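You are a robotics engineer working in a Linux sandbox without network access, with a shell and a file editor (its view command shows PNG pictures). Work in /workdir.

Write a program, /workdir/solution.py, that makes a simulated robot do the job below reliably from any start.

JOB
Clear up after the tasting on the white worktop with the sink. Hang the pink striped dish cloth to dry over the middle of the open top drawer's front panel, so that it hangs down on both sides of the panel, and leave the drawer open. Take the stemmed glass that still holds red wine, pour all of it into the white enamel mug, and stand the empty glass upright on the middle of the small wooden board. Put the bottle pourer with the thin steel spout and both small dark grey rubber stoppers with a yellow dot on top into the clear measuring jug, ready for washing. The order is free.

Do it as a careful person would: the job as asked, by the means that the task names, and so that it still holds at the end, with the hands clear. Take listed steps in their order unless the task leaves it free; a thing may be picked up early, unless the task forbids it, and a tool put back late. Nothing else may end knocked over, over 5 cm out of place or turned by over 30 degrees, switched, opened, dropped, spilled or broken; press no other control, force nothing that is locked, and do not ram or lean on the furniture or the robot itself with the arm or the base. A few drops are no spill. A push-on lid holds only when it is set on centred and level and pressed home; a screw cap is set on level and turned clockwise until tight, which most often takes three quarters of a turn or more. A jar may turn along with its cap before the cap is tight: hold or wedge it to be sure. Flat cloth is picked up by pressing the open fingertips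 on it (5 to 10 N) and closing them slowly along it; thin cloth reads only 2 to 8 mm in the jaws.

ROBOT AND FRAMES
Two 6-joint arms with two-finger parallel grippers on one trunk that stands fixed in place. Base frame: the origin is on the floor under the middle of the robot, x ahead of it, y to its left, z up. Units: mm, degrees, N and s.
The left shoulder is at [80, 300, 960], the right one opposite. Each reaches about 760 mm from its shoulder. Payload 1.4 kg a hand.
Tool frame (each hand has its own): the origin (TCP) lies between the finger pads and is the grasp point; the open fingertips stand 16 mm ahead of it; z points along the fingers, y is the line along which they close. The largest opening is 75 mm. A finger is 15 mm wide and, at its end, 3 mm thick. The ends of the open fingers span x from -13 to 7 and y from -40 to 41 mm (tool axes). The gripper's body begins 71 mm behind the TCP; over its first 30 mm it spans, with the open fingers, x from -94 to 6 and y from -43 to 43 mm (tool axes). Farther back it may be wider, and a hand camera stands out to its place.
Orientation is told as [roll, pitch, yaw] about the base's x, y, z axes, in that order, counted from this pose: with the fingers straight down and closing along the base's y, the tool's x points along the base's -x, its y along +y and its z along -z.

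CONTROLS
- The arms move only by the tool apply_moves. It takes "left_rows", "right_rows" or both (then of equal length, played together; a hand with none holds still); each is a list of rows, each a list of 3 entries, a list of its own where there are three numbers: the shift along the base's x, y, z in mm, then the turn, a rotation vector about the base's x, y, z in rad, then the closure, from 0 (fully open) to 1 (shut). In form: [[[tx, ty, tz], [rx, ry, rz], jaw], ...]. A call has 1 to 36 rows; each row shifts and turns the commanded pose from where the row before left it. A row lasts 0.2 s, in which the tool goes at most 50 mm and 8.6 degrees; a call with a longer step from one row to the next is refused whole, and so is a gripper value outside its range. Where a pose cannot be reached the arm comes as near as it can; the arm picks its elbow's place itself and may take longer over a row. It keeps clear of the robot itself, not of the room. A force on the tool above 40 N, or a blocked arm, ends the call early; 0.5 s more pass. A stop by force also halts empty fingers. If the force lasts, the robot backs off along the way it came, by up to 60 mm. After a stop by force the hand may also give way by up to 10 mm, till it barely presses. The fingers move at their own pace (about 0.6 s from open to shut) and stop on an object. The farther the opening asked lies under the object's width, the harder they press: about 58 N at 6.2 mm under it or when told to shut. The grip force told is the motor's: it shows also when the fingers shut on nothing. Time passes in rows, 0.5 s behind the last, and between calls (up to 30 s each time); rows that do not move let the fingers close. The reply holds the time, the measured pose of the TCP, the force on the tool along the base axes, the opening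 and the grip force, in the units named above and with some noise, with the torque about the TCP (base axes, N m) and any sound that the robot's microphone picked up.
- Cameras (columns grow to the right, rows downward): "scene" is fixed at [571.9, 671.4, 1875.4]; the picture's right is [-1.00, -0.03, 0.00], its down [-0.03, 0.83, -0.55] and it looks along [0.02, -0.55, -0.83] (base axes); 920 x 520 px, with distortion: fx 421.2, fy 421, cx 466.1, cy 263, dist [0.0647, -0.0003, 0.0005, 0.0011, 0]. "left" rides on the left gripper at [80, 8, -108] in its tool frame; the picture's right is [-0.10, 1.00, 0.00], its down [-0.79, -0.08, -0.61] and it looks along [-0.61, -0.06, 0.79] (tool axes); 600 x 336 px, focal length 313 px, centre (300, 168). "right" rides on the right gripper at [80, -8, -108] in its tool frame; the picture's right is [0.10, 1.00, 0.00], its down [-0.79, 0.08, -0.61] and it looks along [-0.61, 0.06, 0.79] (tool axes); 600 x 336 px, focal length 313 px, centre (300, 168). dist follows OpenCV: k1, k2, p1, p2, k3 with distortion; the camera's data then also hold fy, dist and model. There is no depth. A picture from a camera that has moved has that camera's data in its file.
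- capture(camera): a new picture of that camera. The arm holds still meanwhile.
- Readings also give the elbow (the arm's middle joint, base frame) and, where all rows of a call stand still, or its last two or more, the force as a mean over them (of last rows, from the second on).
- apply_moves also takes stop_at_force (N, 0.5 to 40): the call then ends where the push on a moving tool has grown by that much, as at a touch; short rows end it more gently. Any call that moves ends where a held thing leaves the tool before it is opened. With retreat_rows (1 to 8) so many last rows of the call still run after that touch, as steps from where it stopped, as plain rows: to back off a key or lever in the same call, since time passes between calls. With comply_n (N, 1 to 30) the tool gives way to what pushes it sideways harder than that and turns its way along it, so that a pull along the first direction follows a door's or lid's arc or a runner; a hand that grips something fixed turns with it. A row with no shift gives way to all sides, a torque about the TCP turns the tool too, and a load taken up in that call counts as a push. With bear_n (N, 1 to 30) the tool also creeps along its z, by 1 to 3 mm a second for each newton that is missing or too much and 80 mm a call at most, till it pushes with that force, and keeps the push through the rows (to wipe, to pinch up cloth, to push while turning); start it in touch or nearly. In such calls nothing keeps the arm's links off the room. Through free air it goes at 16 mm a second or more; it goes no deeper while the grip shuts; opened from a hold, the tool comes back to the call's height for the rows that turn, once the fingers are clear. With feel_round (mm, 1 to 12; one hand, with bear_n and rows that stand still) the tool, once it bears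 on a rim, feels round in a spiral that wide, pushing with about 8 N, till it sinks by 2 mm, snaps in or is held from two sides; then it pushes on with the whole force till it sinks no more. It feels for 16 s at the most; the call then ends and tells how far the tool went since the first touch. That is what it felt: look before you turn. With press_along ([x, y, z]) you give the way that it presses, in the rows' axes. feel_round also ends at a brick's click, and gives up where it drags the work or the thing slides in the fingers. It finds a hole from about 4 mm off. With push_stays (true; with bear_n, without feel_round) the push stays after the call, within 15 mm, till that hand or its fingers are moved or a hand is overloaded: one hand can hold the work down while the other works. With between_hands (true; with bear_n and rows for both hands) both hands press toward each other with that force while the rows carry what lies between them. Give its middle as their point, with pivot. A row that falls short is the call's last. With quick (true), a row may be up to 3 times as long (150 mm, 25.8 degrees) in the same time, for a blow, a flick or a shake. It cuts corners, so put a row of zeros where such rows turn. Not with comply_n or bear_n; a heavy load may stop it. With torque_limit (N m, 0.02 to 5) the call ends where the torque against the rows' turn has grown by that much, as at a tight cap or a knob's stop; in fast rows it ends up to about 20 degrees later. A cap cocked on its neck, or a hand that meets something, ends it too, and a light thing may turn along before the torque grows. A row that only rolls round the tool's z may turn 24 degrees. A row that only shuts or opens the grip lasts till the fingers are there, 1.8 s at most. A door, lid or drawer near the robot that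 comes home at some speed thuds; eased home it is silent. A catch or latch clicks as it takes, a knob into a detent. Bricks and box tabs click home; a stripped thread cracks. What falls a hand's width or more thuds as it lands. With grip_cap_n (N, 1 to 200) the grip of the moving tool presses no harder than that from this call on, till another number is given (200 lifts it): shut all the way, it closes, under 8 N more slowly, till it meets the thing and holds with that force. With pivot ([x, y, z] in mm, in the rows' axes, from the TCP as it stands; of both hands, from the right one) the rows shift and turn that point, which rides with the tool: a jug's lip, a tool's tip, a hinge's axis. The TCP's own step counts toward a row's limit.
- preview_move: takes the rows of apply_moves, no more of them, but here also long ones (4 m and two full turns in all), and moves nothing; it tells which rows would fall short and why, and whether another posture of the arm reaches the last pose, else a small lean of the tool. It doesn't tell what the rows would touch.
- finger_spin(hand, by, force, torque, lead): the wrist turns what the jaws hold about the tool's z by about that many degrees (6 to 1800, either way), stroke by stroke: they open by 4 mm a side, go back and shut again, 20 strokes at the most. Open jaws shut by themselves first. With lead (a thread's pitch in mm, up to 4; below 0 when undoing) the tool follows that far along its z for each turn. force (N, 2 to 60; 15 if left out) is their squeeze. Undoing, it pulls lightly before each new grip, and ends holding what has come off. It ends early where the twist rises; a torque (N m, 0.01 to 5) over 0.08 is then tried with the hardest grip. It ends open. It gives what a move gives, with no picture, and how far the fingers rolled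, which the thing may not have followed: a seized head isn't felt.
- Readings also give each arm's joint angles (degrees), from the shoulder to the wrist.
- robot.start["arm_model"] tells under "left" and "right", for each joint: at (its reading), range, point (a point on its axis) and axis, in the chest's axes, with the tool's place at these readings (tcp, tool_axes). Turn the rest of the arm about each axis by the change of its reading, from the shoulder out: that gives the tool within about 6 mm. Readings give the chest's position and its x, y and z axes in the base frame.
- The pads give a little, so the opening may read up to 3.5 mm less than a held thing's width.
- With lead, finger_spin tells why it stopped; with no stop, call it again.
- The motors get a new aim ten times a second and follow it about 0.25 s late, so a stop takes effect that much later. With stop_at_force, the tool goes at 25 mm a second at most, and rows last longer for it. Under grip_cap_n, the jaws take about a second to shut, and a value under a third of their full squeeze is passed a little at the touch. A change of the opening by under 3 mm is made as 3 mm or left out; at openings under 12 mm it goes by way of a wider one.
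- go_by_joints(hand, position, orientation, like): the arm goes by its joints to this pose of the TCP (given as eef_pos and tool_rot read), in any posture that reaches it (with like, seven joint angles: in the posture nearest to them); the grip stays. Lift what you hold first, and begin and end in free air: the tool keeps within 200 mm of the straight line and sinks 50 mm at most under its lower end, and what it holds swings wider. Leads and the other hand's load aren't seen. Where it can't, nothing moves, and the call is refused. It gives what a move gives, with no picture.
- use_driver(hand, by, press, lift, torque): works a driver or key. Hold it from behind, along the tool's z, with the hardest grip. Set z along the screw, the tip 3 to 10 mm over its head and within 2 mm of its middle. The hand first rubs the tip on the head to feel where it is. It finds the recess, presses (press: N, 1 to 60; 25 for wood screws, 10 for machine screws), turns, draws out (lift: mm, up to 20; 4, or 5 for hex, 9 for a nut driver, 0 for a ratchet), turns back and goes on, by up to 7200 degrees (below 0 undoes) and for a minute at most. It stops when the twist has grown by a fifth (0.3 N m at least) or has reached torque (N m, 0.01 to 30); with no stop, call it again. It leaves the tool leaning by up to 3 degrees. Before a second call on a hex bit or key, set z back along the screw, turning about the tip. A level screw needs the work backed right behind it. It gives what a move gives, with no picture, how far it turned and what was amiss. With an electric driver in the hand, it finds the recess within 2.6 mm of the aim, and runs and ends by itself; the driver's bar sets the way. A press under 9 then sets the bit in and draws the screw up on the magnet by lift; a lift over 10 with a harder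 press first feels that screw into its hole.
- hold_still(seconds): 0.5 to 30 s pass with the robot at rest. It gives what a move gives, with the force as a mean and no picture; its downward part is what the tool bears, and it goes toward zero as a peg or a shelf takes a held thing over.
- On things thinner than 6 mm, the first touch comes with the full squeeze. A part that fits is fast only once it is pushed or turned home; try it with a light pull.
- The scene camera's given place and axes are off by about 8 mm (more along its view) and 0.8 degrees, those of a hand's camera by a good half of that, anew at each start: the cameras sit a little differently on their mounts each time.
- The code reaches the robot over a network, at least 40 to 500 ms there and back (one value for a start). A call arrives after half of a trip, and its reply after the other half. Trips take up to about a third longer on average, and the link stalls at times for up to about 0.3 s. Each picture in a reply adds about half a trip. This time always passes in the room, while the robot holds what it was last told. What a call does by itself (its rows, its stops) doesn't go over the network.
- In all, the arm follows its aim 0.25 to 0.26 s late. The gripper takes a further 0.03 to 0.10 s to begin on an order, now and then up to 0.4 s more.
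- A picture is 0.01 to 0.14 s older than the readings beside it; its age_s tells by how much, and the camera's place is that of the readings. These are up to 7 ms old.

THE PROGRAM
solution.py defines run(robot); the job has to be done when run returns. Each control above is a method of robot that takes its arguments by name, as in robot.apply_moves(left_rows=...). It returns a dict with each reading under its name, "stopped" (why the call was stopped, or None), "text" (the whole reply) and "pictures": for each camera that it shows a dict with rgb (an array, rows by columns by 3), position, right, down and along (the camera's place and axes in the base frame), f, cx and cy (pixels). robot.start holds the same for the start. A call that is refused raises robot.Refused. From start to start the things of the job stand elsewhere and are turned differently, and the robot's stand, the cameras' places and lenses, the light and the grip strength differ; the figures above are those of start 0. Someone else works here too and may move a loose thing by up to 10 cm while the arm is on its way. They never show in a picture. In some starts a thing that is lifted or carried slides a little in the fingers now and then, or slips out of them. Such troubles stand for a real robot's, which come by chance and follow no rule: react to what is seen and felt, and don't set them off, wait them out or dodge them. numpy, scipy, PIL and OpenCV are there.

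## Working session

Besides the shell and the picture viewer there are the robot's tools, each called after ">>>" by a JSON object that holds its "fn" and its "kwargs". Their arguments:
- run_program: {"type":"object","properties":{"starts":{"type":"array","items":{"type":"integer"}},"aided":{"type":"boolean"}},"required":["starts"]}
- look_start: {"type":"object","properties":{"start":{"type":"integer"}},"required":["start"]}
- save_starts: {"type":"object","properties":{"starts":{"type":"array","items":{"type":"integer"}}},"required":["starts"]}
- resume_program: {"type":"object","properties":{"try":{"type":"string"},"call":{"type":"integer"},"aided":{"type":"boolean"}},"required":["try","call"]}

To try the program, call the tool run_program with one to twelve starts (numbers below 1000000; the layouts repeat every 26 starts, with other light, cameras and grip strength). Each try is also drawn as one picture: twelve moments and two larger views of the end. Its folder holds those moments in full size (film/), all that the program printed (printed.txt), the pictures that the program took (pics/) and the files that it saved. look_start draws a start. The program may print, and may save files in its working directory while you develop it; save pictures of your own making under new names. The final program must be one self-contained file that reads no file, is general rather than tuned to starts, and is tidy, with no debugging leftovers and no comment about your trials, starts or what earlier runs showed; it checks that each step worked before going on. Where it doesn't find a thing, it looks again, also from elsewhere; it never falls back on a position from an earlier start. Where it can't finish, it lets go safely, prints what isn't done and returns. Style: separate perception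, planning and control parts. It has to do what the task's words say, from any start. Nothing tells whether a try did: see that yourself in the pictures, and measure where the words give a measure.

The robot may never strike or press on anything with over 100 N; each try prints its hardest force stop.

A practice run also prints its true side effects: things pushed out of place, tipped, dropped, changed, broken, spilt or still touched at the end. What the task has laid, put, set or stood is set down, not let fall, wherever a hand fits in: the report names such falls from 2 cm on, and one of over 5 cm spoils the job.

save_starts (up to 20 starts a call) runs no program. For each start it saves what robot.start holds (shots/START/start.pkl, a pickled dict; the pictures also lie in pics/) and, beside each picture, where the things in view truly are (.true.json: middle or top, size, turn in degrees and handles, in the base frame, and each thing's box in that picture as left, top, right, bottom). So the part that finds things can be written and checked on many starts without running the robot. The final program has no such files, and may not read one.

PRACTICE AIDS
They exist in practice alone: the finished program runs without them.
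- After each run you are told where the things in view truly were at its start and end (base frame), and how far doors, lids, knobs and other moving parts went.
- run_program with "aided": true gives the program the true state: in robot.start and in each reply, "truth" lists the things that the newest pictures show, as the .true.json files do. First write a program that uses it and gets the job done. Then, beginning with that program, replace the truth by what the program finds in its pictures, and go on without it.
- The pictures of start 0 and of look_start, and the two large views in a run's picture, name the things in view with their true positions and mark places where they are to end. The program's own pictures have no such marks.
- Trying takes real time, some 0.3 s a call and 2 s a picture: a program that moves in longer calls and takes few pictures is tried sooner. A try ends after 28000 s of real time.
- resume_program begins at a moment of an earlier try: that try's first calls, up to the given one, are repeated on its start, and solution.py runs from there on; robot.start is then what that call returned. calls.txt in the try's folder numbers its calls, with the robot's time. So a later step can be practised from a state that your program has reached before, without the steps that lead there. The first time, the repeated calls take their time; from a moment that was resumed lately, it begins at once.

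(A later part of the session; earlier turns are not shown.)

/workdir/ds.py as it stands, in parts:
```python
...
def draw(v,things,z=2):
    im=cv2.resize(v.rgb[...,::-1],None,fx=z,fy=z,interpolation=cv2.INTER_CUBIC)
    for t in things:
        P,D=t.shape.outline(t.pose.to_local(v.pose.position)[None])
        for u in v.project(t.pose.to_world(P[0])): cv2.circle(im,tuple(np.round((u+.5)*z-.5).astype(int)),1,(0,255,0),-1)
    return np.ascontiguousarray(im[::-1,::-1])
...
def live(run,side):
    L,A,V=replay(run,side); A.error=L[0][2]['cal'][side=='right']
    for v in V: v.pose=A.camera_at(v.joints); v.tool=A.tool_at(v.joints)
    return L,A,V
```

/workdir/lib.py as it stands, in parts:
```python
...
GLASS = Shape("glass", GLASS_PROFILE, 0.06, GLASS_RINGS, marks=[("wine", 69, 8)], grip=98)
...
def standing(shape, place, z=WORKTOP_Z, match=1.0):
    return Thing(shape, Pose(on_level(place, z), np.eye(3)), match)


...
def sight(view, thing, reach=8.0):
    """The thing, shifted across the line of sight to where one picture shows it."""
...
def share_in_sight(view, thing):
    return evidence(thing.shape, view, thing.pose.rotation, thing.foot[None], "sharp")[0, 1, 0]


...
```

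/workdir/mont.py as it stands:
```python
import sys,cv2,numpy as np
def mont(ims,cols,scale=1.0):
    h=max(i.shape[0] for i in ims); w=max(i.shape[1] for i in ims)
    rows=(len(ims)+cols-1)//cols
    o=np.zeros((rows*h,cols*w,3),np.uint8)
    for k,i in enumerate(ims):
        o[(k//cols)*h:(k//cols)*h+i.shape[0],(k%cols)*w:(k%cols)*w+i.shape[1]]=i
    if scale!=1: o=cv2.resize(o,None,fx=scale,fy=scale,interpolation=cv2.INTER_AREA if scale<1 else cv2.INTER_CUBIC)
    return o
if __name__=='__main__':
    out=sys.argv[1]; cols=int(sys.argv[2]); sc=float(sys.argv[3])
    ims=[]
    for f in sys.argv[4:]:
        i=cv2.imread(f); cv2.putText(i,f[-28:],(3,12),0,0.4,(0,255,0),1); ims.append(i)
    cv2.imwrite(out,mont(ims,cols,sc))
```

```bash
cd /workdir; cat src/a_things.py src/b_view.py
```

```text
# ======================================================================================
# What the things look like
# ======================================================================================

def ring(height, radius, count=6):
    return np.array([height * UP + radius * heading(yaw) for yaw in np.arange(count) * 360.0 / count])


class Shape:
    """A round thing, given by its profile of (height, radius) from the foot up.

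    rings are circular edges as (height, radius, arc), where arc is the part that shows: "near",
    "far" or "all". marks are (colour, height, radius) of patches of colour round the axis.
    least_match is the match with the pictures from which it counts as seen.
    bulges are further profiles that a hand has to keep clear of; grip is the height to take it at.
    """

    MARGIN = 60
    ARCS = {"near": np.linspace(-70, 70, 9), "far": np.linspace(110, 250, 9), "all": np.arange(7.5, 360, 15)}

    def __init__(self, name, profile, least_match, rings=(), marks=(), hollow=False, bulges=(),
                 flanks=None, grip=0.0):
        self.name, self.least_match, self.marks, self.grip = name, least_match, marks, grip * UP
        self.profile = np.array(profile, float)
        self.height, self.radius = self.profile.max(0)
        self.extent = np.hypot(self.height / 2, self.radius)
        self.rings = np.array([(z, r, np.radians(a)) for z, r, arc in rings for a in self.ARCS[arc]])
        self.flanks = self._flanks(*(flanks or (0.0, self.height)))
        self._distance = self._distance_table(hollow, bulges)

    def _flanks(self, lowest, highest):
        """(height, radius, slope) at even steps along the steep parts of the profile."""
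        flanks = []
        for (z0, r0), (z1, r1) in zip(self.profile, self.profile[1:]):
            if z1 - z0 > 0.6 * abs(r1 - r0):
                count = int((z1 - z0) / (highest - lowest) * 20) + 1
                flanks += [(z0 + share * (z1 - z0), r0 + share * (r1 - r0), (r1 - r0) / (z1 - z0))
                           for share in (np.arange(count) + 0.5) / count]
        return np.array([flank for flank in flanks if lowest <= flank[0] <= highest])

    def _distance_table(self, hollow, bulges):
        free = np.ones((int(self.height) + 2 * self.MARGIN, int(self.radius) + 2 * self.MARGIN), np.uint8)
        wall = [(0, 0), *self.profile] + ([] if hollow else [(self.height, 0)])
        lines = [np.round(np.array(line)[:, ::-1] + [0, self.MARGIN]).astype(np.int32)
                 for line in (wall, *bulges)]
        cv2.polylines(free, lines, False, 0)
        if not hollow:
            cv2.fillPoly(free, lines[:1], 0)
        return cv2.distanceTransform(free, cv2.DIST_L2, cv2.DIST_MASK_PRECISE)

    def distance(self, points):
        """Distance of points, given in the thing's frame, from its surface."""
        rows, columns = self._distance.shape
        row = np.clip(points[..., 2] + self.MARGIN + 0.5, 0, rows - 1).astype(int)
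        column = np.minimum(np.hypot(points[..., 0], points[..., 1]) + 0.5, columns - 1).astype(int)
        return self._distance[row, column]

    def surface(self):
        """Points on its surface, in its own frame."""
        return np.vstack([ring(height, radius, 24) for height, radius in self.profile])

    def outline(self, eyes):
        """For each eye, in the thing's frame: points on the edges it sees, and their directions."""
        away, facing = np.hypot(eyes[:, :1], eyes[:, 1:2]), np.arctan2(eyes[:, 1:2], eyes[:, :1])
        z, radius, slope = np.tile(self.flanks, (2, 1)).T
        graze = np.arccos(np.clip((radius + slope * (eyes[:, 2:] - z)) / away, -1.0, 1.0))
        angle = facing + graze * np.repeat([-1.0, 1.0], len(self.flanks))
        cos, sin, one = np.cos(angle), np.sin(angle), np.ones_like(angle)
        points = [np.stack([radius * cos, radius * sin, z * one], -1)]
        directions = [np.stack([slope * cos, slope * sin, one], -1)]
        z, radius, angle = self.rings.T
        cos, sin = np.cos(facing + angle), np.sin(facing + angle)
        points.append(np.stack([radius * cos, radius * sin, z + 0 * cos], -1))
        directions.append(np.stack([-sin, cos, 0 * cos], -1))
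        return np.hstack(points), np.hstack(directions)

    def patches(self):
        """Colours with the points, in its own frame, that show them."""
        return [(colour, ring(z, radius)) for colour, z, radius in self.marks]


class Board(Shape):
    """The small wooden board: a flat box, which a hand treats as a disc."""

    HALF = np.array([80.0, 50.0])

    def __init__(self):
        super().__init__("board", [(0, 90), (10, 90)], 0.2)

    def outline(self, eyes):
        points, directions = [], []
        for axis, side in product((0, 1), (-1, 1)):
            along, out = np.eye(3)[1 - axis], side * np.eye(3)[axis]
            edge = self.HALF[axis] * out + np.outer(np.linspace(-0.9, 0.9, 9) * self.HALF[1 - axis], along)
            far_side = eyes @ out < self.HALF[axis]
            points.append(edge + (far_side * self.height)[:, None, None] * UP)
            directions.append(np.broadcast_to(along, points[-1].shape))
        return np.hstack(points), np.hstack(directions)

    def patches(self):
        return [("wood", np.array([(x, y, self.height) for x in (-70, -25, 25, 70) for y in (-40, 0, 40)]))]


class Fallen:
    """A small round thing that lies tipped over toward its x; its foot is under its body."""

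    MARGIN = Shape.MARGIN

    def __init__(self, shape, tilt, body, rings):
        self.name, self.least_match = shape.name, 0.23
        self.upright = Shape(shape.name, shape.profile, 0.0, [(z, radius, "all") for z, radius in rings])
        rotation = turn([0, tilt, 0])
        lowest = (shape.surface() @ rotation[2]).min()
        self.frame = Pose([-body * rotation[0, 2], 0.0, -lowest], rotation)
        self.grip = self.frame.to_world(body * UP)
        self.height, self.radius = self.surface()[:, 2].max(), shape.radius
        self.extent = np.linalg.norm(self.surface() - self.height / 2 * UP, axis=1).max()

    def distance(self, points):
        return self.upright.distance(self.frame.to_local(points))

    def surface(self):
        return self.frame.to_world(self.upright.surface())

    def outline(self, eyes):
        """As for a Shape; edges that it hides itself, or that run toward the eye, are put out of sight."""
        eyes = self.frame.to_local(eyes)
        points, directions = self.upright.outline(eyes)
        toward = unit(eyes[:, None] - points)
        hidden = np.abs((toward * unit(directions)).sum(-1)) > 0.85
        for step in (6.0, 12.0, 18.0, 24.0, 30.0):
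            ahead = points + step * toward
            radius = np.interp(ahead[..., 2], *self.upright.profile.T, left=0.0, right=0.0)
            hidden |= np.hypot(ahead[..., 0], ahead[..., 1]) < radius - 1.0
        return self.frame.to_world(points) + 1e5 * hidden[..., None] * UP, directions @ self.frame.rotation.T

    def patches(self):
        return [("dim", self.grip + ring(0.0, 7.0))]


class Fixture:
    """Furniture, given by straight edges as (first end, last end, number of points on it)."""

    def __init__(self, name, edges):
        self.name, self.least_match, self.height = name, 0.15, 0.0
        self.points = np.vstack([np.linspace(a, b, count) for a, b, count in edges])
        self.directions = np.vstack([[unit(np.subtract(b, a))] * count for a, b, count in edges])

    def outline(self, eyes):
        return (np.broadcast_to(part, (len(eyes), *part.shape)) for part in (self.points, self.directions))

    def patches(self):
        return []


GLASS_PROFILE = [(0, 33.5), (2, 33.5), (8, 4.5), (57, 4.5), (68, 22), (83, 28.5), (100, 32), (125, 30),
                 (152, 23.5)]
GLASS_RINGS = [(1, 33.5, "all"), (152, 23.5, "all")]
GLASS = Shape("glass", GLASS_PROFILE, 0.06, GLASS_RINGS, marks=[("wine", 69, 8)], grip=98)
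EMPTY_GLASS = Shape("glass", GLASS_PROFILE, 0.07, GLASS_RINGS, grip=98)
MUG = Shape(
    "mug", [(0, 38.5), (5, 39.5), (76, 41), (80, 43)], 0.06, flanks=(4, 74),
    rings=[(1, 39.5, "near"), (78, 40.5, "all")], marks=[("white", 40, 25), ("line", 76, 39)])
STOPPER = Shape(
    "stopper", [(0, 10.5), (18, 10.5), (18, 17), (29, 17), (34, 5)], 0.12,
    rings=[(0, 10.5, "near"), (29, 17, "far")], marks=[("dark", 18, 8), ("yellow", 33, 1.5)], grip=25)
POURER = Shape(
    "pourer", [(2, 10), (25, 10), (25, 16), (30, 16), (33, 5), (73, 3)], 0.12,
    rings=[(2, 10, "near"), (25, 16, "near"), (30, 16, "far")], marks=[("light", 31, 9), ("black", 8, 5)],
    bulges=[[(33, 5), (73, 11)]], flanks=(0, 42), grip=29)
JUG = Shape(
    "jug", [(1, 49), (146, 60)], 0.12, rings=[(1, 49, "all"), (146, 60, "all")], hollow=True,
    bulges=[[(120, 57), (146, 72), (146, 57)]])
BOARD = Board()
LUMPS = {name: Shape(name, [(3, 9), (9, 14), (16, 16), (23, 14), (29, 9)], 0.16,
                     rings=[(7, 13, "near"), (25, 13, "far")], marks=[("dim", 16, 7)], grip=17)
         for name in ("stopper", "pourer")}
FALLEN = {"stopper": [Fallen(STOPPER, tilt, 20, [(0, 10.5), (18, 17), (29, 17)]) for tilt in (71, 180)],
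          "pourer": [Fallen(POURER, 76, 22, [(2, 10), (25, 16), (30, 16)])]}

CLOTH_LENGTH = 300.0
PANEL_TOP_Z, PANEL_WIDTH, PANEL_THICKNESS, PANEL_HEIGHT = 878.0, 594.0, 19.0, 135.0
PANEL = Fixture("drawer", [
    ((-9.5, -280, 0), (-9.5, 280, 0), 14), ((9.5, -280, 0), (9.5, 280, 0), 14),
    ((-9.5, -280, -PANEL_HEIGHT), (-9.5, 280, -PANEL_HEIGHT), 10),
    ((-9.5, -297, -10), (-9.5, -297, -125), 10), ((-9.5, 297, -10), (-9.5, 297, -125), 10),
    ((-43, -95, -67), (-43, 95, -67), 6), ((-43, -95, -79), (-43, 95, -79), 6)])
WORKTOP_EDGE = Fixture("worktop", [((0, -500, z), (0, 600, z), 45) for z in (0, -30)])


class Thing:
    """A shape at a pose: that of its foot in the room, or in the tool's frame while it is held."""

    def __init__(self, shape, pose, match=1.0):
        self.shape, self.pose, self.match = shape, pose, match

    @property
    def foot(self):
        return self.pose.position

    @property
    def top(self):
        return self.pose.to_world(self.shape.height * UP)

    @property
    def middle(self):
        return self.pose.to_world(self.shape.height / 2 * UP)

    @property
    def grip(self):
        return self.pose.to_world(self.shape.grip)

    @property
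    def is_seen(self):
        return self.match >= self.shape.least_match

    def seen_from(self, frame):
        return Thing(self.shape, frame.inverse() @ self.pose)

    def carried_by(self, frame):
        return Thing(self.shape, frame @ self.pose)


def standing(shape, place, z=WORKTOP_Z, match=1.0):
    return Thing(shape, Pose(on_level(place, z), np.eye(3)), match)


# ======================================================================================
# Perception: pictures and calibration
# ======================================================================================

def finger_corners(opening, side):
    """Corners of the wedge of one finger (side is -1 or 1) in the tool frame."""
    inner = opening / 2.0
    corners = [(x, inner + y, z) for x, y, z in (
        (6, 0, 16), (6, 3, 16), (-10, 0, 16), (-10, 3, 16), (-24, 0, -14), (-24, 6, -14),
        (6, 0, -58), (6, 25, -58), (-52, 0, -42), (-52, 16, -42))]
    return np.array(corners, float) * [1, side, 1]


def box_corners(xs, ys, zs):
    return np.array([(x, y, z) for x in xs for y in ys for z in zs], float)


def gripper_parts(opening):
    """Convex parts of the gripper, each as its corners in the tool frame."""
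    parts = [box_corners((-94, 6), (-43, 43), (-86, -66))]
    for side in (-1, 1):
        inner = side * opening / 2.0
        parts.append(finger_corners(opening, side))
        parts.append(np.vstack([box_corners((-94, 6), (inner, inner + side * 25), (-68, -56)),
                                box_corners((-52,), (inner, inner + side * 16), (-42,))]))
    return parts


class View:
    """A picture of a hand's camera, with the arm's joint angles and the camera's true pose."""

    def __init__(self, picture, joints, pose):
        self.rgb, self.joints, self.pose = np.ascontiguousarray(picture["rgb"]), joints, pose
        self.focal = float(picture["f"])
        self.centre = np.array([picture["cx"], picture["cy"]]) - 0.5
        self.hidden = np.zeros(self.rgb.shape[:2], np.uint8)

    @cached_property
    def colours(self):
        return {name: mask.astype(np.float32) for name, mask in colour_masks(self.rgb).items()}

    @cached_property
    def edges(self):
        return edge_fields(self.rgb)

    @cached_property
    def segments(self):
        """Straight edges: normals of their planes of sight, middle rays and lengths in pixels."""
        found = cv2.createLineSegmentDetector().detect(cv2.cvtColor(self.rgb, cv2.COLOR_RGB2GRAY))[0]
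        ends = np.zeros((0, 2, 2)) if found is None else found.reshape(-1, 2, 2).astype(float)
        lengths = np.linalg.norm(ends[:, 0] - ends[:, 1], axis=1)
        keep = (lengths > 16) & self.shows(ends.mean(1), 3)
        first, last = self.rays(ends[keep, 0]), self.rays(ends[keep, 1])
        return unit(np.cross(first, last)), unit(first + last), lengths[keep]

    def project(self, points, pose=None):
        """Pixels of points; those behind the camera land far outside the picture."""
        local = (pose or self.pose).to_local(points)
        return np.clip(local[..., :2] / np.maximum(local[..., 2:], 1.0), -3, 3) * self.focal + self.centre

    def rays(self, pixels):
        """Directions of sight of pixels, in the camera's axes."""
        return unit(np.c_[(pixels - self.centre) / self.focal, np.ones(len(pixels))])

    def hide(self, corners, margin):
        """Mark the pixels covered by a convex body as showing nothing of the room."""
        hull = cv2.convexHull(np.round(self.project(corners)).astype(np.int32))
        cv2.fillConvexPoly(self.hidden, hull, 1)
        cv2.polylines(self.hidden, [hull], True, 1, 2 * int(margin) + 1)

    def shows(self, pixels, border=2):
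        """Whether pixels lie in the picture and are not hidden by the robot."""
        height, width = self.hidden.shape
        x, y = pixels[..., 0], pixels[..., 1]
        inside = (x >= border) & (x <= width - 1 - border) & (y >= border) & (y <= height - 1 - border)
        rows, columns = np.clip(y + 0.5, 0, height - 1), np.clip(x + 0.5, 0, width - 1)
        return inside & (self.hidden[rows.astype(int), columns.astype(int)] == 0)


def edge_misalignment(view, rotation):
    """For each straight edge, its angle from the nearest axis of the room."""
    normals, middles, _ = view.segments
    across = np.sqrt(np.maximum(1 - (middles @ rotation.T) ** 2, 0.02))
    angles = np.degrees(normals @ rotation.T / across)
    return angles[np.arange(len(angles)), np.abs(angles).argmin(1)]


def edge_residuals(view, rotation, tolerance):
    """Misalignments in units of their spread, bounded so that stray edges do not pull."""
    lengths = view.segments[2]
    scaled = edge_misalignment(view, rotation) / np.hypot(tolerance, 20.0 / lengths)
    return np.sqrt(np.minimum(lengths, 150.0) / 60.0) * scaled / np.sqrt(1 + scaled ** 2 / 2)


def find_fingertips(views, arm):
    """Pixels of the two open fingertips: what stays dark in all of a hand's pictures."""
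    brightest = np.max([view.rgb.max(2) for view in views], axis=0)
    zoom, reach = 4, 28
    tips = []
    for x, y in np.round(views[0].project(FINGERTIPS, arm.mount)).astype(int):
        patch = brightest[y - reach:y + reach + 8, x - reach:x + reach]
        patch = cv2.resize(patch, None, fx=zoom, fy=zoom, interpolation=cv2.INTER_CUBIC)
        level = 0.55 * np.percentile(patch, 5) + 0.45 * np.percentile(patch, 70)
        dark = cv2.morphologyEx((patch < level).astype(np.uint8), cv2.MORPH_OPEN, np.ones((5, 5)))
        labels = cv2.connectedComponents(dark)[1]
        finger = np.bincount(labels[-1], minlength=2)[1:].argmax() + 1
        rows, columns = np.nonzero(labels == finger)
        if len(rows) == 0 or rows.min() == 0:
            return None
        tip = np.array([columns[rows < rows.min() + 10].mean() + 0.5, rows.min()]) / zoom - 0.5
        tips.append(tip + [x - reach, y - reach])
    return np.array(tips)


def search_wrist_offsets(arm, views):
    """Coarse search for the wrist's joint offsets that square the pictures with the room."""
    steps = np.arange(-9.0, 9.1, 1.5)
    grid = np.stack(np.meshgrid(steps, steps, steps), -1).reshape(-1, 3)
    cost = ((grid / 5.0) ** 2).sum(1)
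    for view in views:
        rotation = arm.camera_at(view.joints, arm.USUAL_ERROR).rotation
        probes = [arm.camera_at(view.joints, arm.USUAL_ERROR + np.eye(18)[k]) for k in (3, 4, 5)]
        axes = np.array([turn_vector(probe.rotation @ rotation.T) for probe in probes])
        cost += [np.sum(edge_residuals(view, turn(offsets @ axes) @ rotation, 1.2) ** 2)
                 for offsets in grid]
    return grid[cost.argmin()]


def fit_arm(arm, views, fingertips, tolerance, sightings=(), slack=1.0):
    """Fit the arm's errors to the room's edges, the fingertips and sightings of things.

    A sighting is (view, thing, point, pixel); a thing may lie about slack from its given place.
    """
    things = list(dict.fromkeys(sighting[1] for sighting in sightings))

    def residuals(values):
        error, moves = values[:18], dict(zip(things, values[18:].reshape(-1, 2)))
        poses = {view: arm.camera_at(view.joints, error) for view in views}
        parts = [(error - arm.USUAL_ERROR) / arm.ERROR_SPREAD, values[18:] / slack,
                 (arm.tool_at(arm.home, error).position - arm.home_pose.position) / 6.0]
        parts += [edge_residuals(view, pose.rotation, tolerance) for view, pose in poses.items()]
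        if fingertips is not None:
            parts.append((views[0].project(FINGERTIPS, arm.true_mount(error)) - fingertips).ravel() / 0.7)
        for view, thing, point, pixel in sightings:
            miss = view.project(point + [*moves[thing], 0.0], poses[view]) - pixel
            parts.append(miss / (1 + miss @ miss / 4) ** 0.35)
        return np.concatenate(parts)

    scale = np.r_[arm.ERROR_SPREAD, np.full(2 * len(things), slack)]
    start = np.r_[arm.error, np.zeros(2 * len(things))]
    arm.error = least_squares(residuals, start, x_scale=scale, ftol=1e-4, max_nfev=20).x[:18]
    for view in views:
        view.pose = arm.camera_at(view.joints)


def calibrate_arm(arm, views):
    """Find the arm's errors from its pictures of the room; returns the fingertips' pixels."""
    fingertips = find_fingertips(views, arm)
    arm.error = arm.USUAL_ERROR.copy()
    arm.error[3:6] = search_wrist_offsets(arm, views)
    arm.error[arm.SHIFT] = arm.home_pose.position - arm.tool_at(arm.home).position
    for tolerance in (1.0, 0.4):
        fit_arm(arm, views, fingertips, tolerance)
    return fingertips
```

```bash
cd /workdir; cat src/d_plan.py
```

```text
# ======================================================================================
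# Planning
# ======================================================================================

REACH_MARGIN = 6.0
EASY_ELBOW = 32.0
TRANSIT_CLEARANCE = 30.0
AMPLE_CLEARANCE = 15.0
LEAST_CLEARANCE = 3.0


def eased_path(waypoints, speed, swing):
    """Poses, one a row, along the waypoints, with a gentle start and stop."""
    legs = []
    for start, end in zip(waypoints, waypoints[1:]):
        shift, swing_vector = start.step_to(end)
        legs.append(max(np.linalg.norm(shift) / speed, np.linalg.norm(swing_vector) / swing, 1e-6))
    marks = np.r_[0.0, np.cumsum(legs)]
    rows = int(np.ceil(marks[-1])) + 2
    pace = np.minimum(np.minimum(np.arange(1, rows + 1), np.arange(rows, 0, -1)), 3)
    poses = []
    for along in marks[-1] * np.cumsum(pace) / pace.sum():
        leg = min(np.searchsorted(marks, along, side="right"), len(legs)) - 1
        poses.append(waypoints[leg].toward(waypoints[leg + 1], (along - marks[leg]) / legs[leg]))
    return poses


def joint_path(arm, poses, near=None, margin=0.0):
    """Joint angles for each pose, or None if one is out of reach."""
    path = []
    for pose in poses:
        near = arm.joints_for(pose, near, margin)
        if near is None:
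            return None
        path.append(near)
    return path


def within_reach(arm, position, yaw, pitch, highest=100.0):
    """The pose at this place with the fingers raised no more than the reach demands, or None."""
    for raised in np.arange(pitch, highest + 1.0, 4.0):
        pose = Pose(position, tool_rotation(yaw, raised))
        joints = arm.joints_for(pose, margin=REACH_MARGIN)
        if joints is not None and (joints[arm.ELBOW] >= EASY_ELBOW or raised + 4.0 > highest):
            return pose
    return None


def hull_points(corners, spacing):
    """Points spread over the surface of a convex body."""
    points = []
    for triangle in corners[ConvexHull(corners).simplices]:
        steps = int(np.linalg.norm(triangle - np.roll(triangle, 1, 0), axis=1).max() / spacing) + 1
        shares = np.array([(i, j, steps - i - j) for i in range(steps + 1) for j in range(steps + 1 - i)])
        points.append(shares @ triangle / steps)
    points = np.vstack(points)
    return points[np.unique(np.round(points / spacing), axis=0, return_index=True)[1]]


def hand_points(opening, held=None):
    """Surface points of the gripper, its camera, the wrist and a held thing, in the tool frame."""
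    wrist = np.array([[-44, 0, z] + 34 * heading(yaw) for z in (-86, -250) for yaw in range(0, 360, 45)])
    camera = box_corners((76, 104), (-20, 20), (-134, -106))
    stalk = box_corners((-10, 76), (-12, 12), (-134, -112))
    parts = [hull_points(part, 5.0) for part in gripper_parts(opening)]
    parts += [hull_points(part, 10.0) for part in (wrist, camera, stalk)]
    return np.vstack(parts + ([held.pose.to_world(held.shape.surface())] if held else []))


class Room:
    """What the hands have to keep clear of: the furniture and the things on the worktop."""

    FURNITURE_ALLOWANCE = 7.0

    def __init__(self, front_x, panel, things):
        self.front_x, self.panel, self.things = front_x, panel, list(things)

    def without(self, *things):
        return Room(self.front_x, self.panel, [t for t in self.things if t not in things])

    def gaps(self, poses, points):
        """For each pose, the least gap between the room and the tool's points."""
        world = np.array([pose.to_world(points) for pose in poses])
        x, y, z = np.moveaxis(world, -1, 0)
        gaps = np.maximum(self.front_x - x, z - WORKTOP_Z)
        if self.panel is not None:
            beside = np.abs(y - self.panel[1]) - PANEL_WIDTH / 2
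            gaps = np.minimum(gaps, np.max([self.panel[0] - 50.0 - x, beside, z - PANEL_TOP_Z], axis=0))
        gaps += self.FURNITURE_ALLOWANCE
        for thing in self.things:
            near = np.linalg.norm(world - thing.middle, axis=-1) < thing.shape.extent + thing.shape.MARGIN
            allowance = self.FURNITURE_ALLOWANCE if thing.shape is BOARD else 0.0
            distances = thing.shape.distance(thing.pose.to_local(world[near]))
            gaps[near] = np.minimum(gaps[near], distances + allowance)
        return np.minimum(gaps.min(1), TRANSIT_CLEARANCE)

    def clearance(self, poses, points):
        return float(min(self.gaps(poses, points).min(), AMPLE_CLEARANCE))


def best_plan(arm, options, what):
    """Of (merit, clearance, poses), the poses that are best in merit, clearance and ease of reach."""
    best, best_score = None, -np.inf
    for merit, clearance, poses in sorted(options, key=lambda option: -option[0] - option[1]):
        if merit + clearance <= best_score:
            break
        path = joint_path(arm, poses, margin=REACH_MARGIN) if clearance >= LEAST_CLEARANCE else None
        if path:
            strain = max(0.0, EASY_ELBOW - min(joints[arm.ELBOW] for joints in path)) / 3.0
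            if merit + clearance - strain > best_score:
                best, best_score = poses, merit + clearance - strain
    if best is None:
        raise StepFailed(f"no free way within reach {what}")
    return best


def plan_transit(arm, room, start, goal, points, level=False):
    """Waypoints from start to goal, over or round the things; with level the tilt is kept."""
    def via(pose, z, back):
        yaw = arm.bearing_of(pose.position)
        moved = Pose(on_level(pose.position - back * heading(yaw), z), pose.rotation)
        if level or arm.joints_for(moved, margin=REACH_MARGIN) is not None:
            return moved
        return within_reach(arm, moved.position, yaw, np.degrees(np.arccos(-pose.rotation[2, 2])))

    def detours():
        yield [goal]
        heights = start.position[2], goal.position[2]
        for lift, back in sorted(product((0, 40, 80, 130, 190), (0, 50, 100, 160)), key=sum):
            yield [via(start, max(heights) + lift, back), via(goal, max(heights) + lift, back), goal]
            if back:
                yield [via(start, heights[0], back), via(start, max(heights) + lift, back),
                       via(goal, max(heights) + lift, back), via(goal, heights[1], back), goal]

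    end_gaps = room.gaps([start, goal], points) - 1.5
    best, least_lack = None, np.inf
    for waypoints in detours():
        if None in waypoints:
            continue
        poses = eased_path([start] + waypoints, 12.0, 5.0)
        places = np.array([pose.position for pose in poses])
        away = np.linalg.norm(places[:, None] - [start.position, goal.position], axis=2)
        gaps = room.gaps(poses, points)
        lack = (np.minimum((end_gaps + 0.2 * away).min(1), TRANSIT_CLEARANCE) - gaps).max()
        if (lack < least_lack and gaps.min() >= min(LEAST_CLEARANCE, *end_gaps)
                and joint_path(arm, eased_path([start] + waypoints, 30.0, 8.0))):
            best, least_lack = waypoints, lack
            if lack <= 0.0:
                break
    if best is None:
        raise StepFailed(f"no free way for the {arm.side} hand to {np.round(goal.position)}")
    return best


def plan_pick(arm, room, part, opening):
    """Poses before, at and after the grip on a small part.

    One that lies is taken across its length; a pourer that is hard to get at, by its spout.
    """
    points, options = hand_points(opening), []
    length = part.pose.rotation[:, 0] * isinstance(part.shape, Fallen)
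    back = np.clip(part.foot[0] - room.front_x - 40.0, 0.0, 15.0)
    ways = [(0.0, pitch) for pitch in range(22, 59, 6)]
    ways += [(22.0, pitch) for pitch in range(52, 71, 6) if part.shape is POURER]
    for swing, (rise, pitch), lean in product(range(-60, 61, 15), ways, (0, -12, 12)):
        yaw = arm.bearing_of(part.grip) + swing
        grip = Pose(part.grip + rise * UP, turn(lean * heading(yaw)) @ tool_rotation(yaw, pitch))
        poses = [grip.shifted(-45.0 * grip.rotation[:, 2]), grip,
                 grip.shifted(25.0 * UP - back * heading(yaw))]
        askew = grip.rotation[:, 1] @ length
        merit = -(swing / 20.0) ** 2 - abs(pitch - 40) / 10.0 - (abs(lean) + rise) / 4.0 - 20.0 * askew ** 2
        options.append((merit, room.without(part).clearance(poses, points), poses))
    return best_plan(arm, options, f"to the {part.shape.name}")


def plan_look_at_jug(arm, jug):
    """A pose just short of the jug from which the hand's camera shows nearly all of it."""
    yaw = arm.bearing_of(jug.top)
    pose = within_reach(arm, jug.top - 115.0 * heading(yaw) + 25.0 * UP, yaw, 24.0)
    if pose is None:
        raise StepFailed("the jug is out of reach")
    return pose


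def plan_release_in_jug(arm, room, jug, held, width, opening):
    """Poses over the jug and as deep in its mouth as the hand safely fits."""
    points, options = np.vstack([hand_points(width, held), hand_points(opening)]), []
    yaw = arm.bearing_of(jug.top)
    for pitch, ahead in product((44, 48, 52, 58, 66, 74), (0, 6, 12)):
        mouth = Pose(jug.top + ahead * heading(yaw), tool_rotation(yaw, pitch))
        over = within_reach(arm, mouth.position + (np.linalg.norm(held.foot) + 30.0) * UP, yaw, pitch)
        depths = np.arange(-18.0, 37.0, 6.0)
        gaps = np.minimum.accumulate(room.gaps([mouth.shifted(-depth * UP) for depth in depths], points))
        options += [(depth / 4.0, min(gap, AMPLE_CLEARANCE), [over, mouth.shifted(-depth * UP)])
                    for depth, gap in zip(depths, gaps[1:]) if over is not None and gap > 8.0]
    return best_plan(arm, options, "into the jug")


def plan_glass_grip(arm, room, glass, board):
    """Poses before, at and after the grip on the bowl, such that the glass can go on the board."""
    points, options = hand_points(FULL_OPENING), []
    for swing, pitch in product((0, -12, 12, -24, 24), (80, 83, 86, 89)):
        yaw = arm.bearing_of(glass.foot) + swing
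        grip = Pose(glass.grip + 4.0 * heading(yaw), tool_rotation(yaw, pitch))
        poses = [grip.shifted(-75.0 * heading(yaw)), grip, grip.shifted(40.0 * UP)]
        on_board = Pose(board.top + GLASS.grip, tool_rotation(arm.bearing_of(board.top), pitch))
        reaches_board = arm.joints_for(on_board.shifted(20.0 * UP), margin=REACH_MARGIN) is not None
        merit = -abs(swing) / 12.0 - abs(pitch - 83) / 3.0 + 6.0 * reaches_board
        options.append((merit, room.without(glass).clearance(poses, points), poses))
    return best_plan(arm, options, "to the glass")


def plan_pour(arm, room, held, width, mug):
    """Poses that roll the glass over, its lip above the mug's middle and as low as is safe."""
    points, plans = hand_points(width, held), []
    upright = np.degrees(np.arctan2(-held.pose.rotation[0, 2], -held.pose.rotation[2, 2]))

    def pouring(yaw, pitch, roll, nearer, height):
        rotation = tool_rotation(yaw, upright + min(1.0, abs(roll) / 50.0) * (pitch - upright), roll)
        glass = held.carried_by(Pose(np.zeros(3), rotation))
        axis = glass.pose.rotation[:, 2]
        lip = glass.top + GLASS.profile[-1, 1] * unit(axis * axis[2] - UP)
        target = mug.top + height * UP - 8.0 * unit(axis * [1, 1, 0]) - nearer * heading(yaw)
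        return Pose(target - lip, rotation)

    for side, (pitch, nearer) in product((-1, 1), ((92, 6), (97, 8), (100, 14), (104, 20))):
        yaw = arm.bearing_of(mug.top) + 4.0 * side
        poses, excess = [], 0.0
        for roll, lowest in ((30, 110), (45, 80), (60, 55), (70, 45), (80, 38), (90, 32),
                             (100, 28), (106, 26), (111, 26), (115, 26), (119, 26), (123, 26)):
            choices = (pouring(yaw, pitch, side * roll, nearer, lowest + extra) for extra in range(0, 61, 4))
            pose = next((pose for pose in choices if room.clearance([pose], points) >= AMPLE_CLEARANCE), None)
            joints = None if pose is None else arm.joints_for(pose, margin=0.5)
            if joints is None or joints[arm.ELBOW] < arm.limits[arm.ELBOW, 0] + REACH_MARGIN:
                break
            poses.append(pose)
            ideal = pouring(yaw, pitch, side * roll, nearer, lowest)
            excess = max(excess, pose.position[2] - ideal.position[2])
        if len(poses) >= 8:
            plans.append((2.0 * min(len(poses), 11) - nearer / 4.0 - excess / 8.0 - side, poses))
    if not plans:
        raise StepFailed("the mug is out of reach for pouring")
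    return max(plans, key=lambda plan: plan[0])[1]


def plan_set_down(arm, room, held, width, opening, place):
    """Poses over a place, with the held thing standing on it, and drawn back from it."""
    shut, opened, options = hand_points(width), hand_points(opening), []
    upright = held.pose.inverse()
    for swing, nearer in product((0, -10, 10, -20, 20), (0, 4, 8, 12, 18)):
        yaw = arm.bearing_of(place) + swing
        facing = turn((yaw - bearing(upright.rotation[:, 2])) * UP)
        down = Pose(place - nearer * heading(yaw), facing) @ upright
        poses = [down.shifted(25.0 * UP - 3.0 * heading(yaw)), down,
                 down.shifted(4.0 * UP - 75.0 * heading(yaw))]
        clearance = min(room.clearance(poses[:2], shut), room.clearance(poses[1:], opened))
        options.append((-abs(swing) / 10.0 - nearer, clearance, poses))
    return best_plan(arm, options, f"to set the {held.shape.name} down")


def plan_hang(arm, cloth, front_x, panel):
    """The pose that pinches the cloth's front edge, and those that draw it half way over the panel."""
    edge, yaw, length = cloth.front_edge()
    inset = max(22.0, (front_x + 24.0 - edge[0]) / heading(yaw)[0])
    place = edge + inset * heading(yaw)
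    pinch = within_reach(arm, place + 17.0 * UP, np.clip(yaw, -25.0, 25.0), 32.0, 56.0)
    if pinch is None:
        raise StepFailed("the cloth is out of reach")
    trailing = max(length - inset, CLOTH_LENGTH - length + inset)
    pull = np.clip(trailing - 145.0, 70.0, 128.0)
    rim = panel - [PANEL_THICKNESS / 2, 0, 0]
    way = [(on_level([front_x - 10.0, (place[1] + panel[1]) / 2], WORKTOP_Z + 45.0), 36.0),
           (rim + [-30.0, 0.0, 75.0], 36.0)]
    way += [(rim + pull * np.array([-np.cos(angle), 0.0, np.sin(angle)]) + [-8.0, 0.0, 12.0], pitch)
            for angle, pitch in zip(np.radians([20.0, -10.0, -44.0]), (36.0, 40.0, 45.0))]
    return pinch, [within_reach(arm, place, 0.0, pitch) for place, pitch in way]
```

```bash
cd /workdir; for s in 322 341 321; do echo == $s; cat runs/026_start$s/detail.txt | cut -c1-220 | head -60; cat runs/026_start$s/printed.txt | head -30; done; cat e26.py e38.py e39.py ds.py
```

```text
== 322
 #29 get_bearings 572.0 [ 466.  -200.7  878. ] glass[642. 201. 910.]0.13 mug[758. 191. 910.]0.16 board[677.  33. 910.]0.25 stopper[604. 338. 910.]0.37 stopper[603. 279. 910.]0.36 pourer[679. 309. 910.]0.27 jug[623. 457. 
 #42 set_opening 2.0 err [ 0.4 -0.6 -0.5]
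 #47 set_opening 60.0 err [ 1.2 -1.5 -0.9]
 #50 hanging_cloth (182.0, -18.0)
 #53 sight glass [0.8 5.  1.4] 0.09
 #55 sight glass [-1.2  6.   9.9] 0.06
 #67 survey jug[623. 457. 910.]0.20 mug[756. 192. 910.]0.17 board[678.  35. 910.]0.31 glass[643. 201. 910.]0.16 stopper[604. 279. 910.]0.38 stopper[604. 338. 910.]0.36 pourer[679. 309. 910.]0.29
 #70 sight glass [ 1.7  2.8 -4.7] 0.08
 #72 sight glass [0.5 9.7 6.2] 0.07
 #84 survey jug[623. 457. 910.]0.21 mug[757. 192. 910.]0.16 board[677.  34. 910.]0.30 glass[643. 201. 910.]0.15 stopper[603. 279. 910.]0.38 stopper[604. 338. 910.]0.36 pourer[679. 309. 910.]0.30
 #87 sight glass [1.4 7.5 0.9] 0.09
 #89 sight glass [ 2.9  6.9 -3.1] 0.06
 #101 survey jug[623. 457. 910.]0.20 mug[758. 191. 910.]0.15 board[678.  34. 910.]0.31 glass[643. 201. 910.]0.16 stopper[604. 279. 910.]0.38 stopper[604. 338. 910.]0.36 pourer[680. 309. 910.]0.30
 #104 sight glass [ 2.2  6.1 -3.5] 0.10
 #106 sight glass [0.6 9.6 6.2] 0.06
 #118 survey jug[622. 456. 910.]0.20 mug[757. 192. 910.]0.14 board[678.  34. 910.]0.30 glass[643. 201. 910.]0.15 stopper[603. 279. 910.]0.36 stopper[604. 339. 910.]0.35 pourer[679. 309. 910.]0.29
 #121 sight glass [ 0.4  0.9 -0.7] 0.09
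 #123 sight glass [ 3.8  3.9 -9.4] 0.06
 #135 survey jug[623. 458. 910.]0.21 mug[758. 191. 910.]0.16 board[678.  34. 910.]0.31 glass[643. 201. 910.]0.15 stopper[603. 280. 910.]0.38 stopper[604. 339. 910.]0.36 pourer[679. 309. 910.]0.30
 #138 sight glass [ 1.   1.8 -2.3] 0.10
 #140 sight glass [0.2 9.7 7. ] 0.07
 #149 survey jug[622. 456. 910.]0.22 mug[756. 192. 910.]0.15 board[677.  34. 910.]0.32 glass[643. 201. 910.]0.17 stopper[604. 279. 910.]0.39 stopper[604. 338. 910.]0.37 pourer[679. 309. 910.]0.33
 #151 sight stopper [ 2.5  2.4 -0.6] 0.37
 #153 set_opening 25.2 err [5.1 0.6 0.2]
 #156 is_in_place jug True
 #161 set_opening 40.8 err [1.4 0.2 0.9]
 #171 survey jug[622. 456. 910.]0.20 mug[756. 192. 910.]0.14 board[677.  35. 910.]0.32 glass[643. 201. 910.]0.16 stopper[604. 338. 910.]0.38 pourer[679. 309. 910.]0.33
 #173 sight pourer [0.2 3.4 0.3] 0.25
 #175 set_opening 30.8 err [2.6 1.1 1. ]
 #178 is_in_place jug True
 #182 set_opening 40.8 err [3.4 1.8 1.2]
 #193 survey jug[622. 456. 910.]0.21 mug[756. 192. 910.]0.16 board[678.  34. 910.]0.32 glass[643. 201. 910.]0.16 stopper[604. 338. 910.]0.38
 #195 sight stopper [-1.4  1.5 -3.2] 0.32
 #197 set_opening 23.0 err [4.4 1.3 1.6]
 #200 is_in_place jug True
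 #206 set_opening 40.8 err [-0.5 -0.1 -5.1]
 #216 survey jug[624. 457. 910.]0.20 mug[756. 192. 910.]0.16 board[677.  35. 910.]0.32 glass[643. 201. 910.]0.17
Trouble: the glass is no longer where it was found.
Trouble: the glass is no longer where it was found.
Trouble: the glass is no longer where it was found.
Trouble: the glass is no longer where it was found.
Trouble: the glass is no longer where it was found.
Trouble: the glass is no longer where it was found.
  [note] 161 heard: thud
Not done: emptying the glass and standing it on the board.
== 341
 #29 get_bearings 580.0 [ 474.  -212.7  878. ] glass[652. 199. 910.]0.15 mug[772. 189. 910.]0.17 board[709.  45. 910.]0.43 stopper[613. 338. 910.]0.37 stopper[613. 278. 910.]0.35 pourer[690. 309. 910.]0.28 jug[628. 456. 
 #41 set_opening 2.3 err [ 2.6 -2.5  4.1]
 #46 set_opening 60.1 err [ 1.5 -0.9 -0.6]
 #49 hanging_cloth (222.0, -14.440000000000055)
 #113 sight glass [-0.2 -0.1  0.8] 0.13
 #115 sight glass [0.1 1.6 1. ] 0.13
 #117 set_opening 61.7 err [ 0.8 -0.6  1.3]
 #119 sight_in_hand 1.00 [6. 0. 2.] 0
 #128 sight_in_hand 1.00 [0. 0. 0.] 0
 #129 is_in_place mug True
 #149 move err [ 0.6  1.4 -7. ] at [ 768.  137. 1072.] e63
 #152 sight_in_hand 1.00 [0. 0. 0.] 0
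 #153 is_in_place board True
 #156 set_opening 74.6 err [-2.1 -0.3 -2.5]
 #167 survey glass[708.  46. 920.]0.16 jug[630. 456. 910.]0.20 mug[768. 189. 910.]0.29 board[707.  45. 910.]0.44 stopper[613. 338. 910.]0.40 stopper[612. 278. 910.]0.40 pourer[689. 308. 910.]0.33
 #169 sight stopper [ 2.2 11.5 12.3] 0.02
 #181 survey glass[708.  46. 920.]0.16 jug[632. 458. 910.]0.22 mug[771. 189. 910.]0.32 board[708.  45. 910.]0.47 stopper[641. 237. 910.]0.42 stopper[613. 338. 910.]0.40 pourer[689. 308. 910.]0.29
 #189 survey glass[708.  46. 920.]0.16 jug[630. 456. 910.]0.20 mug[769. 189. 910.]0.33 board[706.  45. 910.]0.43 stopper[640. 237. 910.]0.42 stopper[613. 338. 910.]0.40 pourer[689. 308. 910.]0.32
 #192 sight stopper [0.5 2.5 0.2] 0.36
 #194 set_opening 22.8 err [4.9 0.3 2.5]
 #197 is_in_place jug True
 #206 set_opening 40.6 err [ 0.2  0.7 -1.2]
 #216 survey glass[708.  46. 920.]0.16 jug[630. 456. 910.]0.19 mug[768. 189. 910.]0.29 board[707.  45. 910.]0.44 stopper[613. 338. 910.]0.41 pourer[690. 308. 910.]0.32
 #218 sight pourer [1.1 2.3 2.6] 0.26
 #220 set_opening 31.0 err [0.6 0.4 2.4]
 #223 is_in_place jug True
 #229 set_opening 40.9 err [ 0.2  0.3 -6.3]
 #241 survey glass[708.  46. 920.]0.16 jug[633. 458. 910.]0.18 mug[771. 189. 910.]0.30 board[707.  45. 910.]0.44 stopper[614. 338. 910.]0.41
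 #243 sight stopper [-1.5  2.3 -1.5] 0.40
 #245 set_opening 23.1 err [ 2.4  0.6 -0.6]
 #248 is_in_place jug True
 #255 set_opening 40.9 err [-0.4 -0.6 -0.4]
 #267 survey glass[708.  46. 920.]0.16 jug[633. 457. 910.]0.17 mug[770. 189. 910.]0.35 board[707.  45. 910.]0.44
Trouble: the cloth does not hang over the middle of the panel.
Trouble: the cloth was not found on the worktop.
Trouble: the cloth was not found on the worktop.
Trouble: the cloth was not found on the worktop.
Trouble: the cloth was not found on the worktop.
Trouble: the cloth was not found on the worktop.
  [stopped] 121 stopped in row 8 (left hand): the arm was blocked; the commanded pose is now the measured one
Trouble: the left hand was stopped: stopped in row 8 (left hand): the arm was blocked; the commanded pose is now the measured one.
  [stopped] 124 stopped in row 8 (left hand): the arm was blocked; the commanded pose is now the measured one
Trouble: the left hand was stopped: stopped in row 8 (left hand): the arm was blocked; the commanded pose is now the measured one.
Trouble: the stopper is no longer where it was found.
  [note] 206 heard: thud
Not done: hanging the cloth over the drawer's panel.
== 321
 #29 get_bearings 577.0 [ 472.3 -210.7  878. ] glass[651. 202. 910.]0.16 mug[772. 191. 910.]0.17 board[642.  45. 910.]0.43 stopper[611. 342. 910.]0.40 stopper[610. 282. 910.]0.38 pourer[687. 312. 910.]0.29 jug[627. 461. 
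 #39 move err [ 4.6 -0.   5.6] at [ 601. -201.  924.] e61
 #41 set_opening 2.3 err [ 3.3 -0.5  2.6]
 #46 set_opening 60.0 err [ 1.6 -1.1 -0.3]
 #49 hanging_cloth (190.0, 4.0)
 #52 sight glass [-0.8 -0.2  3.3] 0.15
 #54 sight glass [-0.2 -0.   0.8] 0.12
 #56 set_opening 61.6 err [ 0.6 -1.2  1.5]
 #58 sight_in_hand 1.00 [5. 0. 0.] 0
 #64 sight_in_hand 1.00 [0. 0. 0.] 0
 #65 is_in_place mug True
 #90 move err [  2.8  -0.5 -26.2] at [ 773.  139. 1073.] e18
 #97 sight_in_hand 1.00 [0. 0. 0.] 0
 #98 is_in_place board True
 #101 set_opening 74.9 err [-2.2 -0.9 -1.1]
 #112 survey glass[640.  42. 920.]0.13 jug[629. 461. 910.]0.20 mug[779. 196. 910.]0.26 board[642.  44. 910.]0.43 stopper[611. 282. 910.]0.40 stopper[611. 342. 910.]0.39 pourer[688. 312. 910.]0.32
 #114 sight stopper [-0.3  1.7  0.1] 0.32
 #116 set_opening 23.6 err [ 4.  -0.8  3. ]
 #119 is_in_place jug True
 #126 set_opening 41.0 err [ 0.8  1.  -1. ]
 #136 survey glass[640.  42. 920.]0.13 jug[629. 462. 910.]0.20 mug[779. 197. 910.]0.25 board[642.  44. 910.]0.43 stopper[611. 342. 910.]0.42 pourer[688. 311. 910.]0.32
 #138 sight pourer [-0.   2.6 -0.7] 0.25
 #140 set_opening 30.8 err [-0.7 -0.2  0.2]
 #143 is_in_place jug True
 #149 move err [-1. -0.  8.] at [ 637.  465. 1056.] e44
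 #150 set_opening 40.7 err [-1.6 -0.   6. ]
 #161 survey glass[640.  42. 920.]0.13 jug[629. 461. 910.]0.19 mug[779. 197. 910.]0.24 board[642.  44. 910.]0.43 stopper[611. 342. 910.]0.42
 #163 sight stopper [-1.6  2.2 -1.5] 0.39
 #165 set_opening 24.3 err [ 1.1 -0.4  1.8]
 #168 is_in_place jug True
 #172 set_opening 41.0 err [0.3 0.4 2.2]
 #182 survey glass[640.  42. 920.]0.13 jug[629. 462. 910.]0.19 mug[780. 197. 910.]0.24 board[641.  44. 910.]0.43
  [stopped] 60 stopped in row 5 (left hand): the arm was blocked; the commanded pose is now the measured one
Trouble: the left hand was stopped: stopped in row 5 (left hand): the arm was blocked; the commanded pose is now the measured one.
  [note] 126 heard: thud
  [note] 150 heard: thud
The job is done.
from ds import *
run=sys.argv[1]; side=sys.argv[2]; L,A,V=live(run,side); calls=list(map(int,sys.argv[3:]))
ims=[]
for c in calls:
    v=[v for v in V if v.call>=c][0]
    im=np.ascontiguousarray(v.rgb[::-1,::-1,::-1]); cv2.putText(im,str(v.call),(3,14),0,0.5,(0,255,0),1); ims.append(im)
cv2.imwrite('v/a.png',mont(ims,2))
from ds import *
run=sys.argv[1]; a,b=map(int,sys.argv[2:4])
L,A,V=live(run,'left')
print(A.limits.T)
for i in range(a,b):
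    n,k,r=L[i]
    if 'left_joint angles' in r and n!='capture':
        rows=k.get('left_rows')
        print(i,n,len(rows) if rows else '', np.array(r['left_joint angles']), np.array(r['left_eef_pos']), np.array(r['left_force']), np.array(r['left_ft_torque'])*10, r['left_width'], (r['stopped'] or '')[:30])
        if rows and r['stopped']: print(np.c_[[x[0] for x in rows],np.degrees([x[1] for x in rows])]); print(r['text'])
from ds import *
def leads(run,side='left'):
    L=pickle.load(open(run+'/log.pkl','rb')); A=ArmModel(L[0][2],side)
    cmd=read_pose(L[0][2],side); out=[]; q=A.home.copy(); prev=cmd
    for i,(n,k,r) in enumerate(L):
        if side+'_eef_pos' not in r or n=='capture': continue
        if n=='go_by_joints' and k['hand']==side:
            cmd=Pose(k['position'],Rotation.from_euler('xyz',k['orientation'],degrees=True).as_matrix()@FINGERS_DOWN)
        rows=k.get(side+'_rows')
        if rows:
            for s,w,j in rows: cmd=Pose(cmd.position+s,turn(np.degrees(w))@cmd.rotation)
        rd=read_pose(r,side)
        qm=np.array(r[side+'_joint angles'])[A.JOINTS]; q=A.joints_of(cmd,qm)
        if rows or n=='go_by_joints':
            out.append((i,n,len(rows or []),rd.step_to(cmd),prev.step_to(cmd),q-A.joints_of(rd,qm),r.get('stopped'),prev.step_to(rd)[0]))
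        if r.get('stopped') and rows: cmd=rd
        prev=rd
    return out
if __name__=='__main__':
    run=sys.argv[1]; a,b=map(int,sys.argv[2:4])
    for i,n,m,(s,w),(s0,w0),dq,st,mv in leads(run):
        if a<=i<b: print(i,n[:5],m,f'lead {np.linalg.norm(s):.1f} {np.linalg.norm(w):.1f} | from prev reading {np.linalg.norm(s0):.1f} {np.linalg.norm(w0):.1f}',s,dq,'STOP' if st else '')
import pickle,glob,sys,time,numpy as np,cv2
from lib import *
from mont import mont
np.set_printoptions(precision=1,suppress=True,linewidth=190)
def replay(run,side,upto=None):
    L=pickle.load(open(run+'/log.pkl','rb')); A=ArmModel(L[0][2],side); V=[]; last=L[0][2]
    for i,(n,k,r) in enumerate(L[:upto]):
        if side+'_width' in r: last=r
        if n=='capture' and k['camera']==side:
            p=r['pictures'][side]; q=A.joints_of_picture(p,np.array(last[side+'_joint angles'])[A.JOINTS])
            v=View(p,q,A.camera_at(q)); v.call=i; v.width=last[side+'_width']; v.truth=r.get('truth')
            for part in gripper_parts(v.width): v.hide(A.tool_at(q).to_world(part),3)
            V.append(v)
    return L,A,V
def truth(L):
    T={}
    for t in L[0][2]['truth']: T.setdefault(t['name'],[]).append(np.array(t['centre'],float))
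    return dict(glass=T['used tasting glass'][0],mug=T['enamel mug'][0]-[16,0,0],board=T['wooden box lid'][0],stoppers=sorted(T['vacuum stopper'],key=lambda c:c[1]),pourer=T['bottle pourer'][0],jug=T['measuring jug'][0]-[0,15,0],cloth=T['dish cloth'][0],drawer=T['top drawer'][0])
RUNS=sorted(glob.glob('runs/010_*'))
def stage1(run,side):
    import os
    L,A,V=replay(run,side); f=f'{run}/cal_{side}.pkl'
    if os.path.exists(f):
        A.error,tips=pickle.load(open(f,'rb'))
        for v in V: v.pose=A.camera_at(v.joints)
    else:
        tips=calibrate_arm(A,V); pickle.dump((A.error,tips),open(f,'wb'))
    return L,A,V,tips
def draw(v,things,z=2):
    im=cv2.resize(v.rgb[...,::-1],None,fx=z,fy=z,interpolation=cv2.INTER_CUBIC)
    for t in things:
        P,D=t.shape.outline(t.pose.to_local(v.pose.position)[None])
        for u in v.project(t.pose.to_world(P[0])): cv2.circle(im,tuple(np.round((u+.5)*z-.5).astype(int)),1,(0,255,0),-1)
    return np.ascontiguousarray(im[::-1,::-1])
def stage2(run,side):
    L,A,V=replay(run,side); A.error=pickle.load(open(run+'/cal2.pkl','rb'))[side=='right']
    for v in V: v.pose=A.camera_at(v.joints)
    return L,A,V
def live(run,side):
    L,A,V=replay(run,side); A.error=L[0][2]['cal'][side=='right']
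    for v in V: v.pose=A.camera_at(v.joints); v.tool=A.tool_at(v.joints)
    return L,A,V
```

```bash
cd /workdir; cat > e53.py <<'E'
from ds import *
run=sys.argv[1]; L,A,V=live(run,'left'); foot=np.array(eval(sys.argv[2]),float); ims=[]
for c in map(int,sys.argv[3:]):
    v=[v for v in V if v.call>=c][0]
    t=standing(GLASS,foot); s=sight(v,t,12.0); print(v.call,s.foot-t.foot,s.match,share_in_sight(v,t))
    ims.append(draw(v,[t],1.5))
cv2.imwrite('v/a.png',mont(ims,2))
E
python3 e53.py runs/026_start322 "[642,201]" 53 55 70 72
```

```text
53 [0.6 4.1 1.3] 0.0875142403754425 0.6170212765957447
55 [-1.2  6.   9.9] 0.05366062712690822 0.6170212765957447
70 [ 2.3  7.  -3.4] 0.07553925242482162 0.6170212765957447
72 [0.7 9.8 5.3] 0.07002935277123741 0.6382978723404256
```

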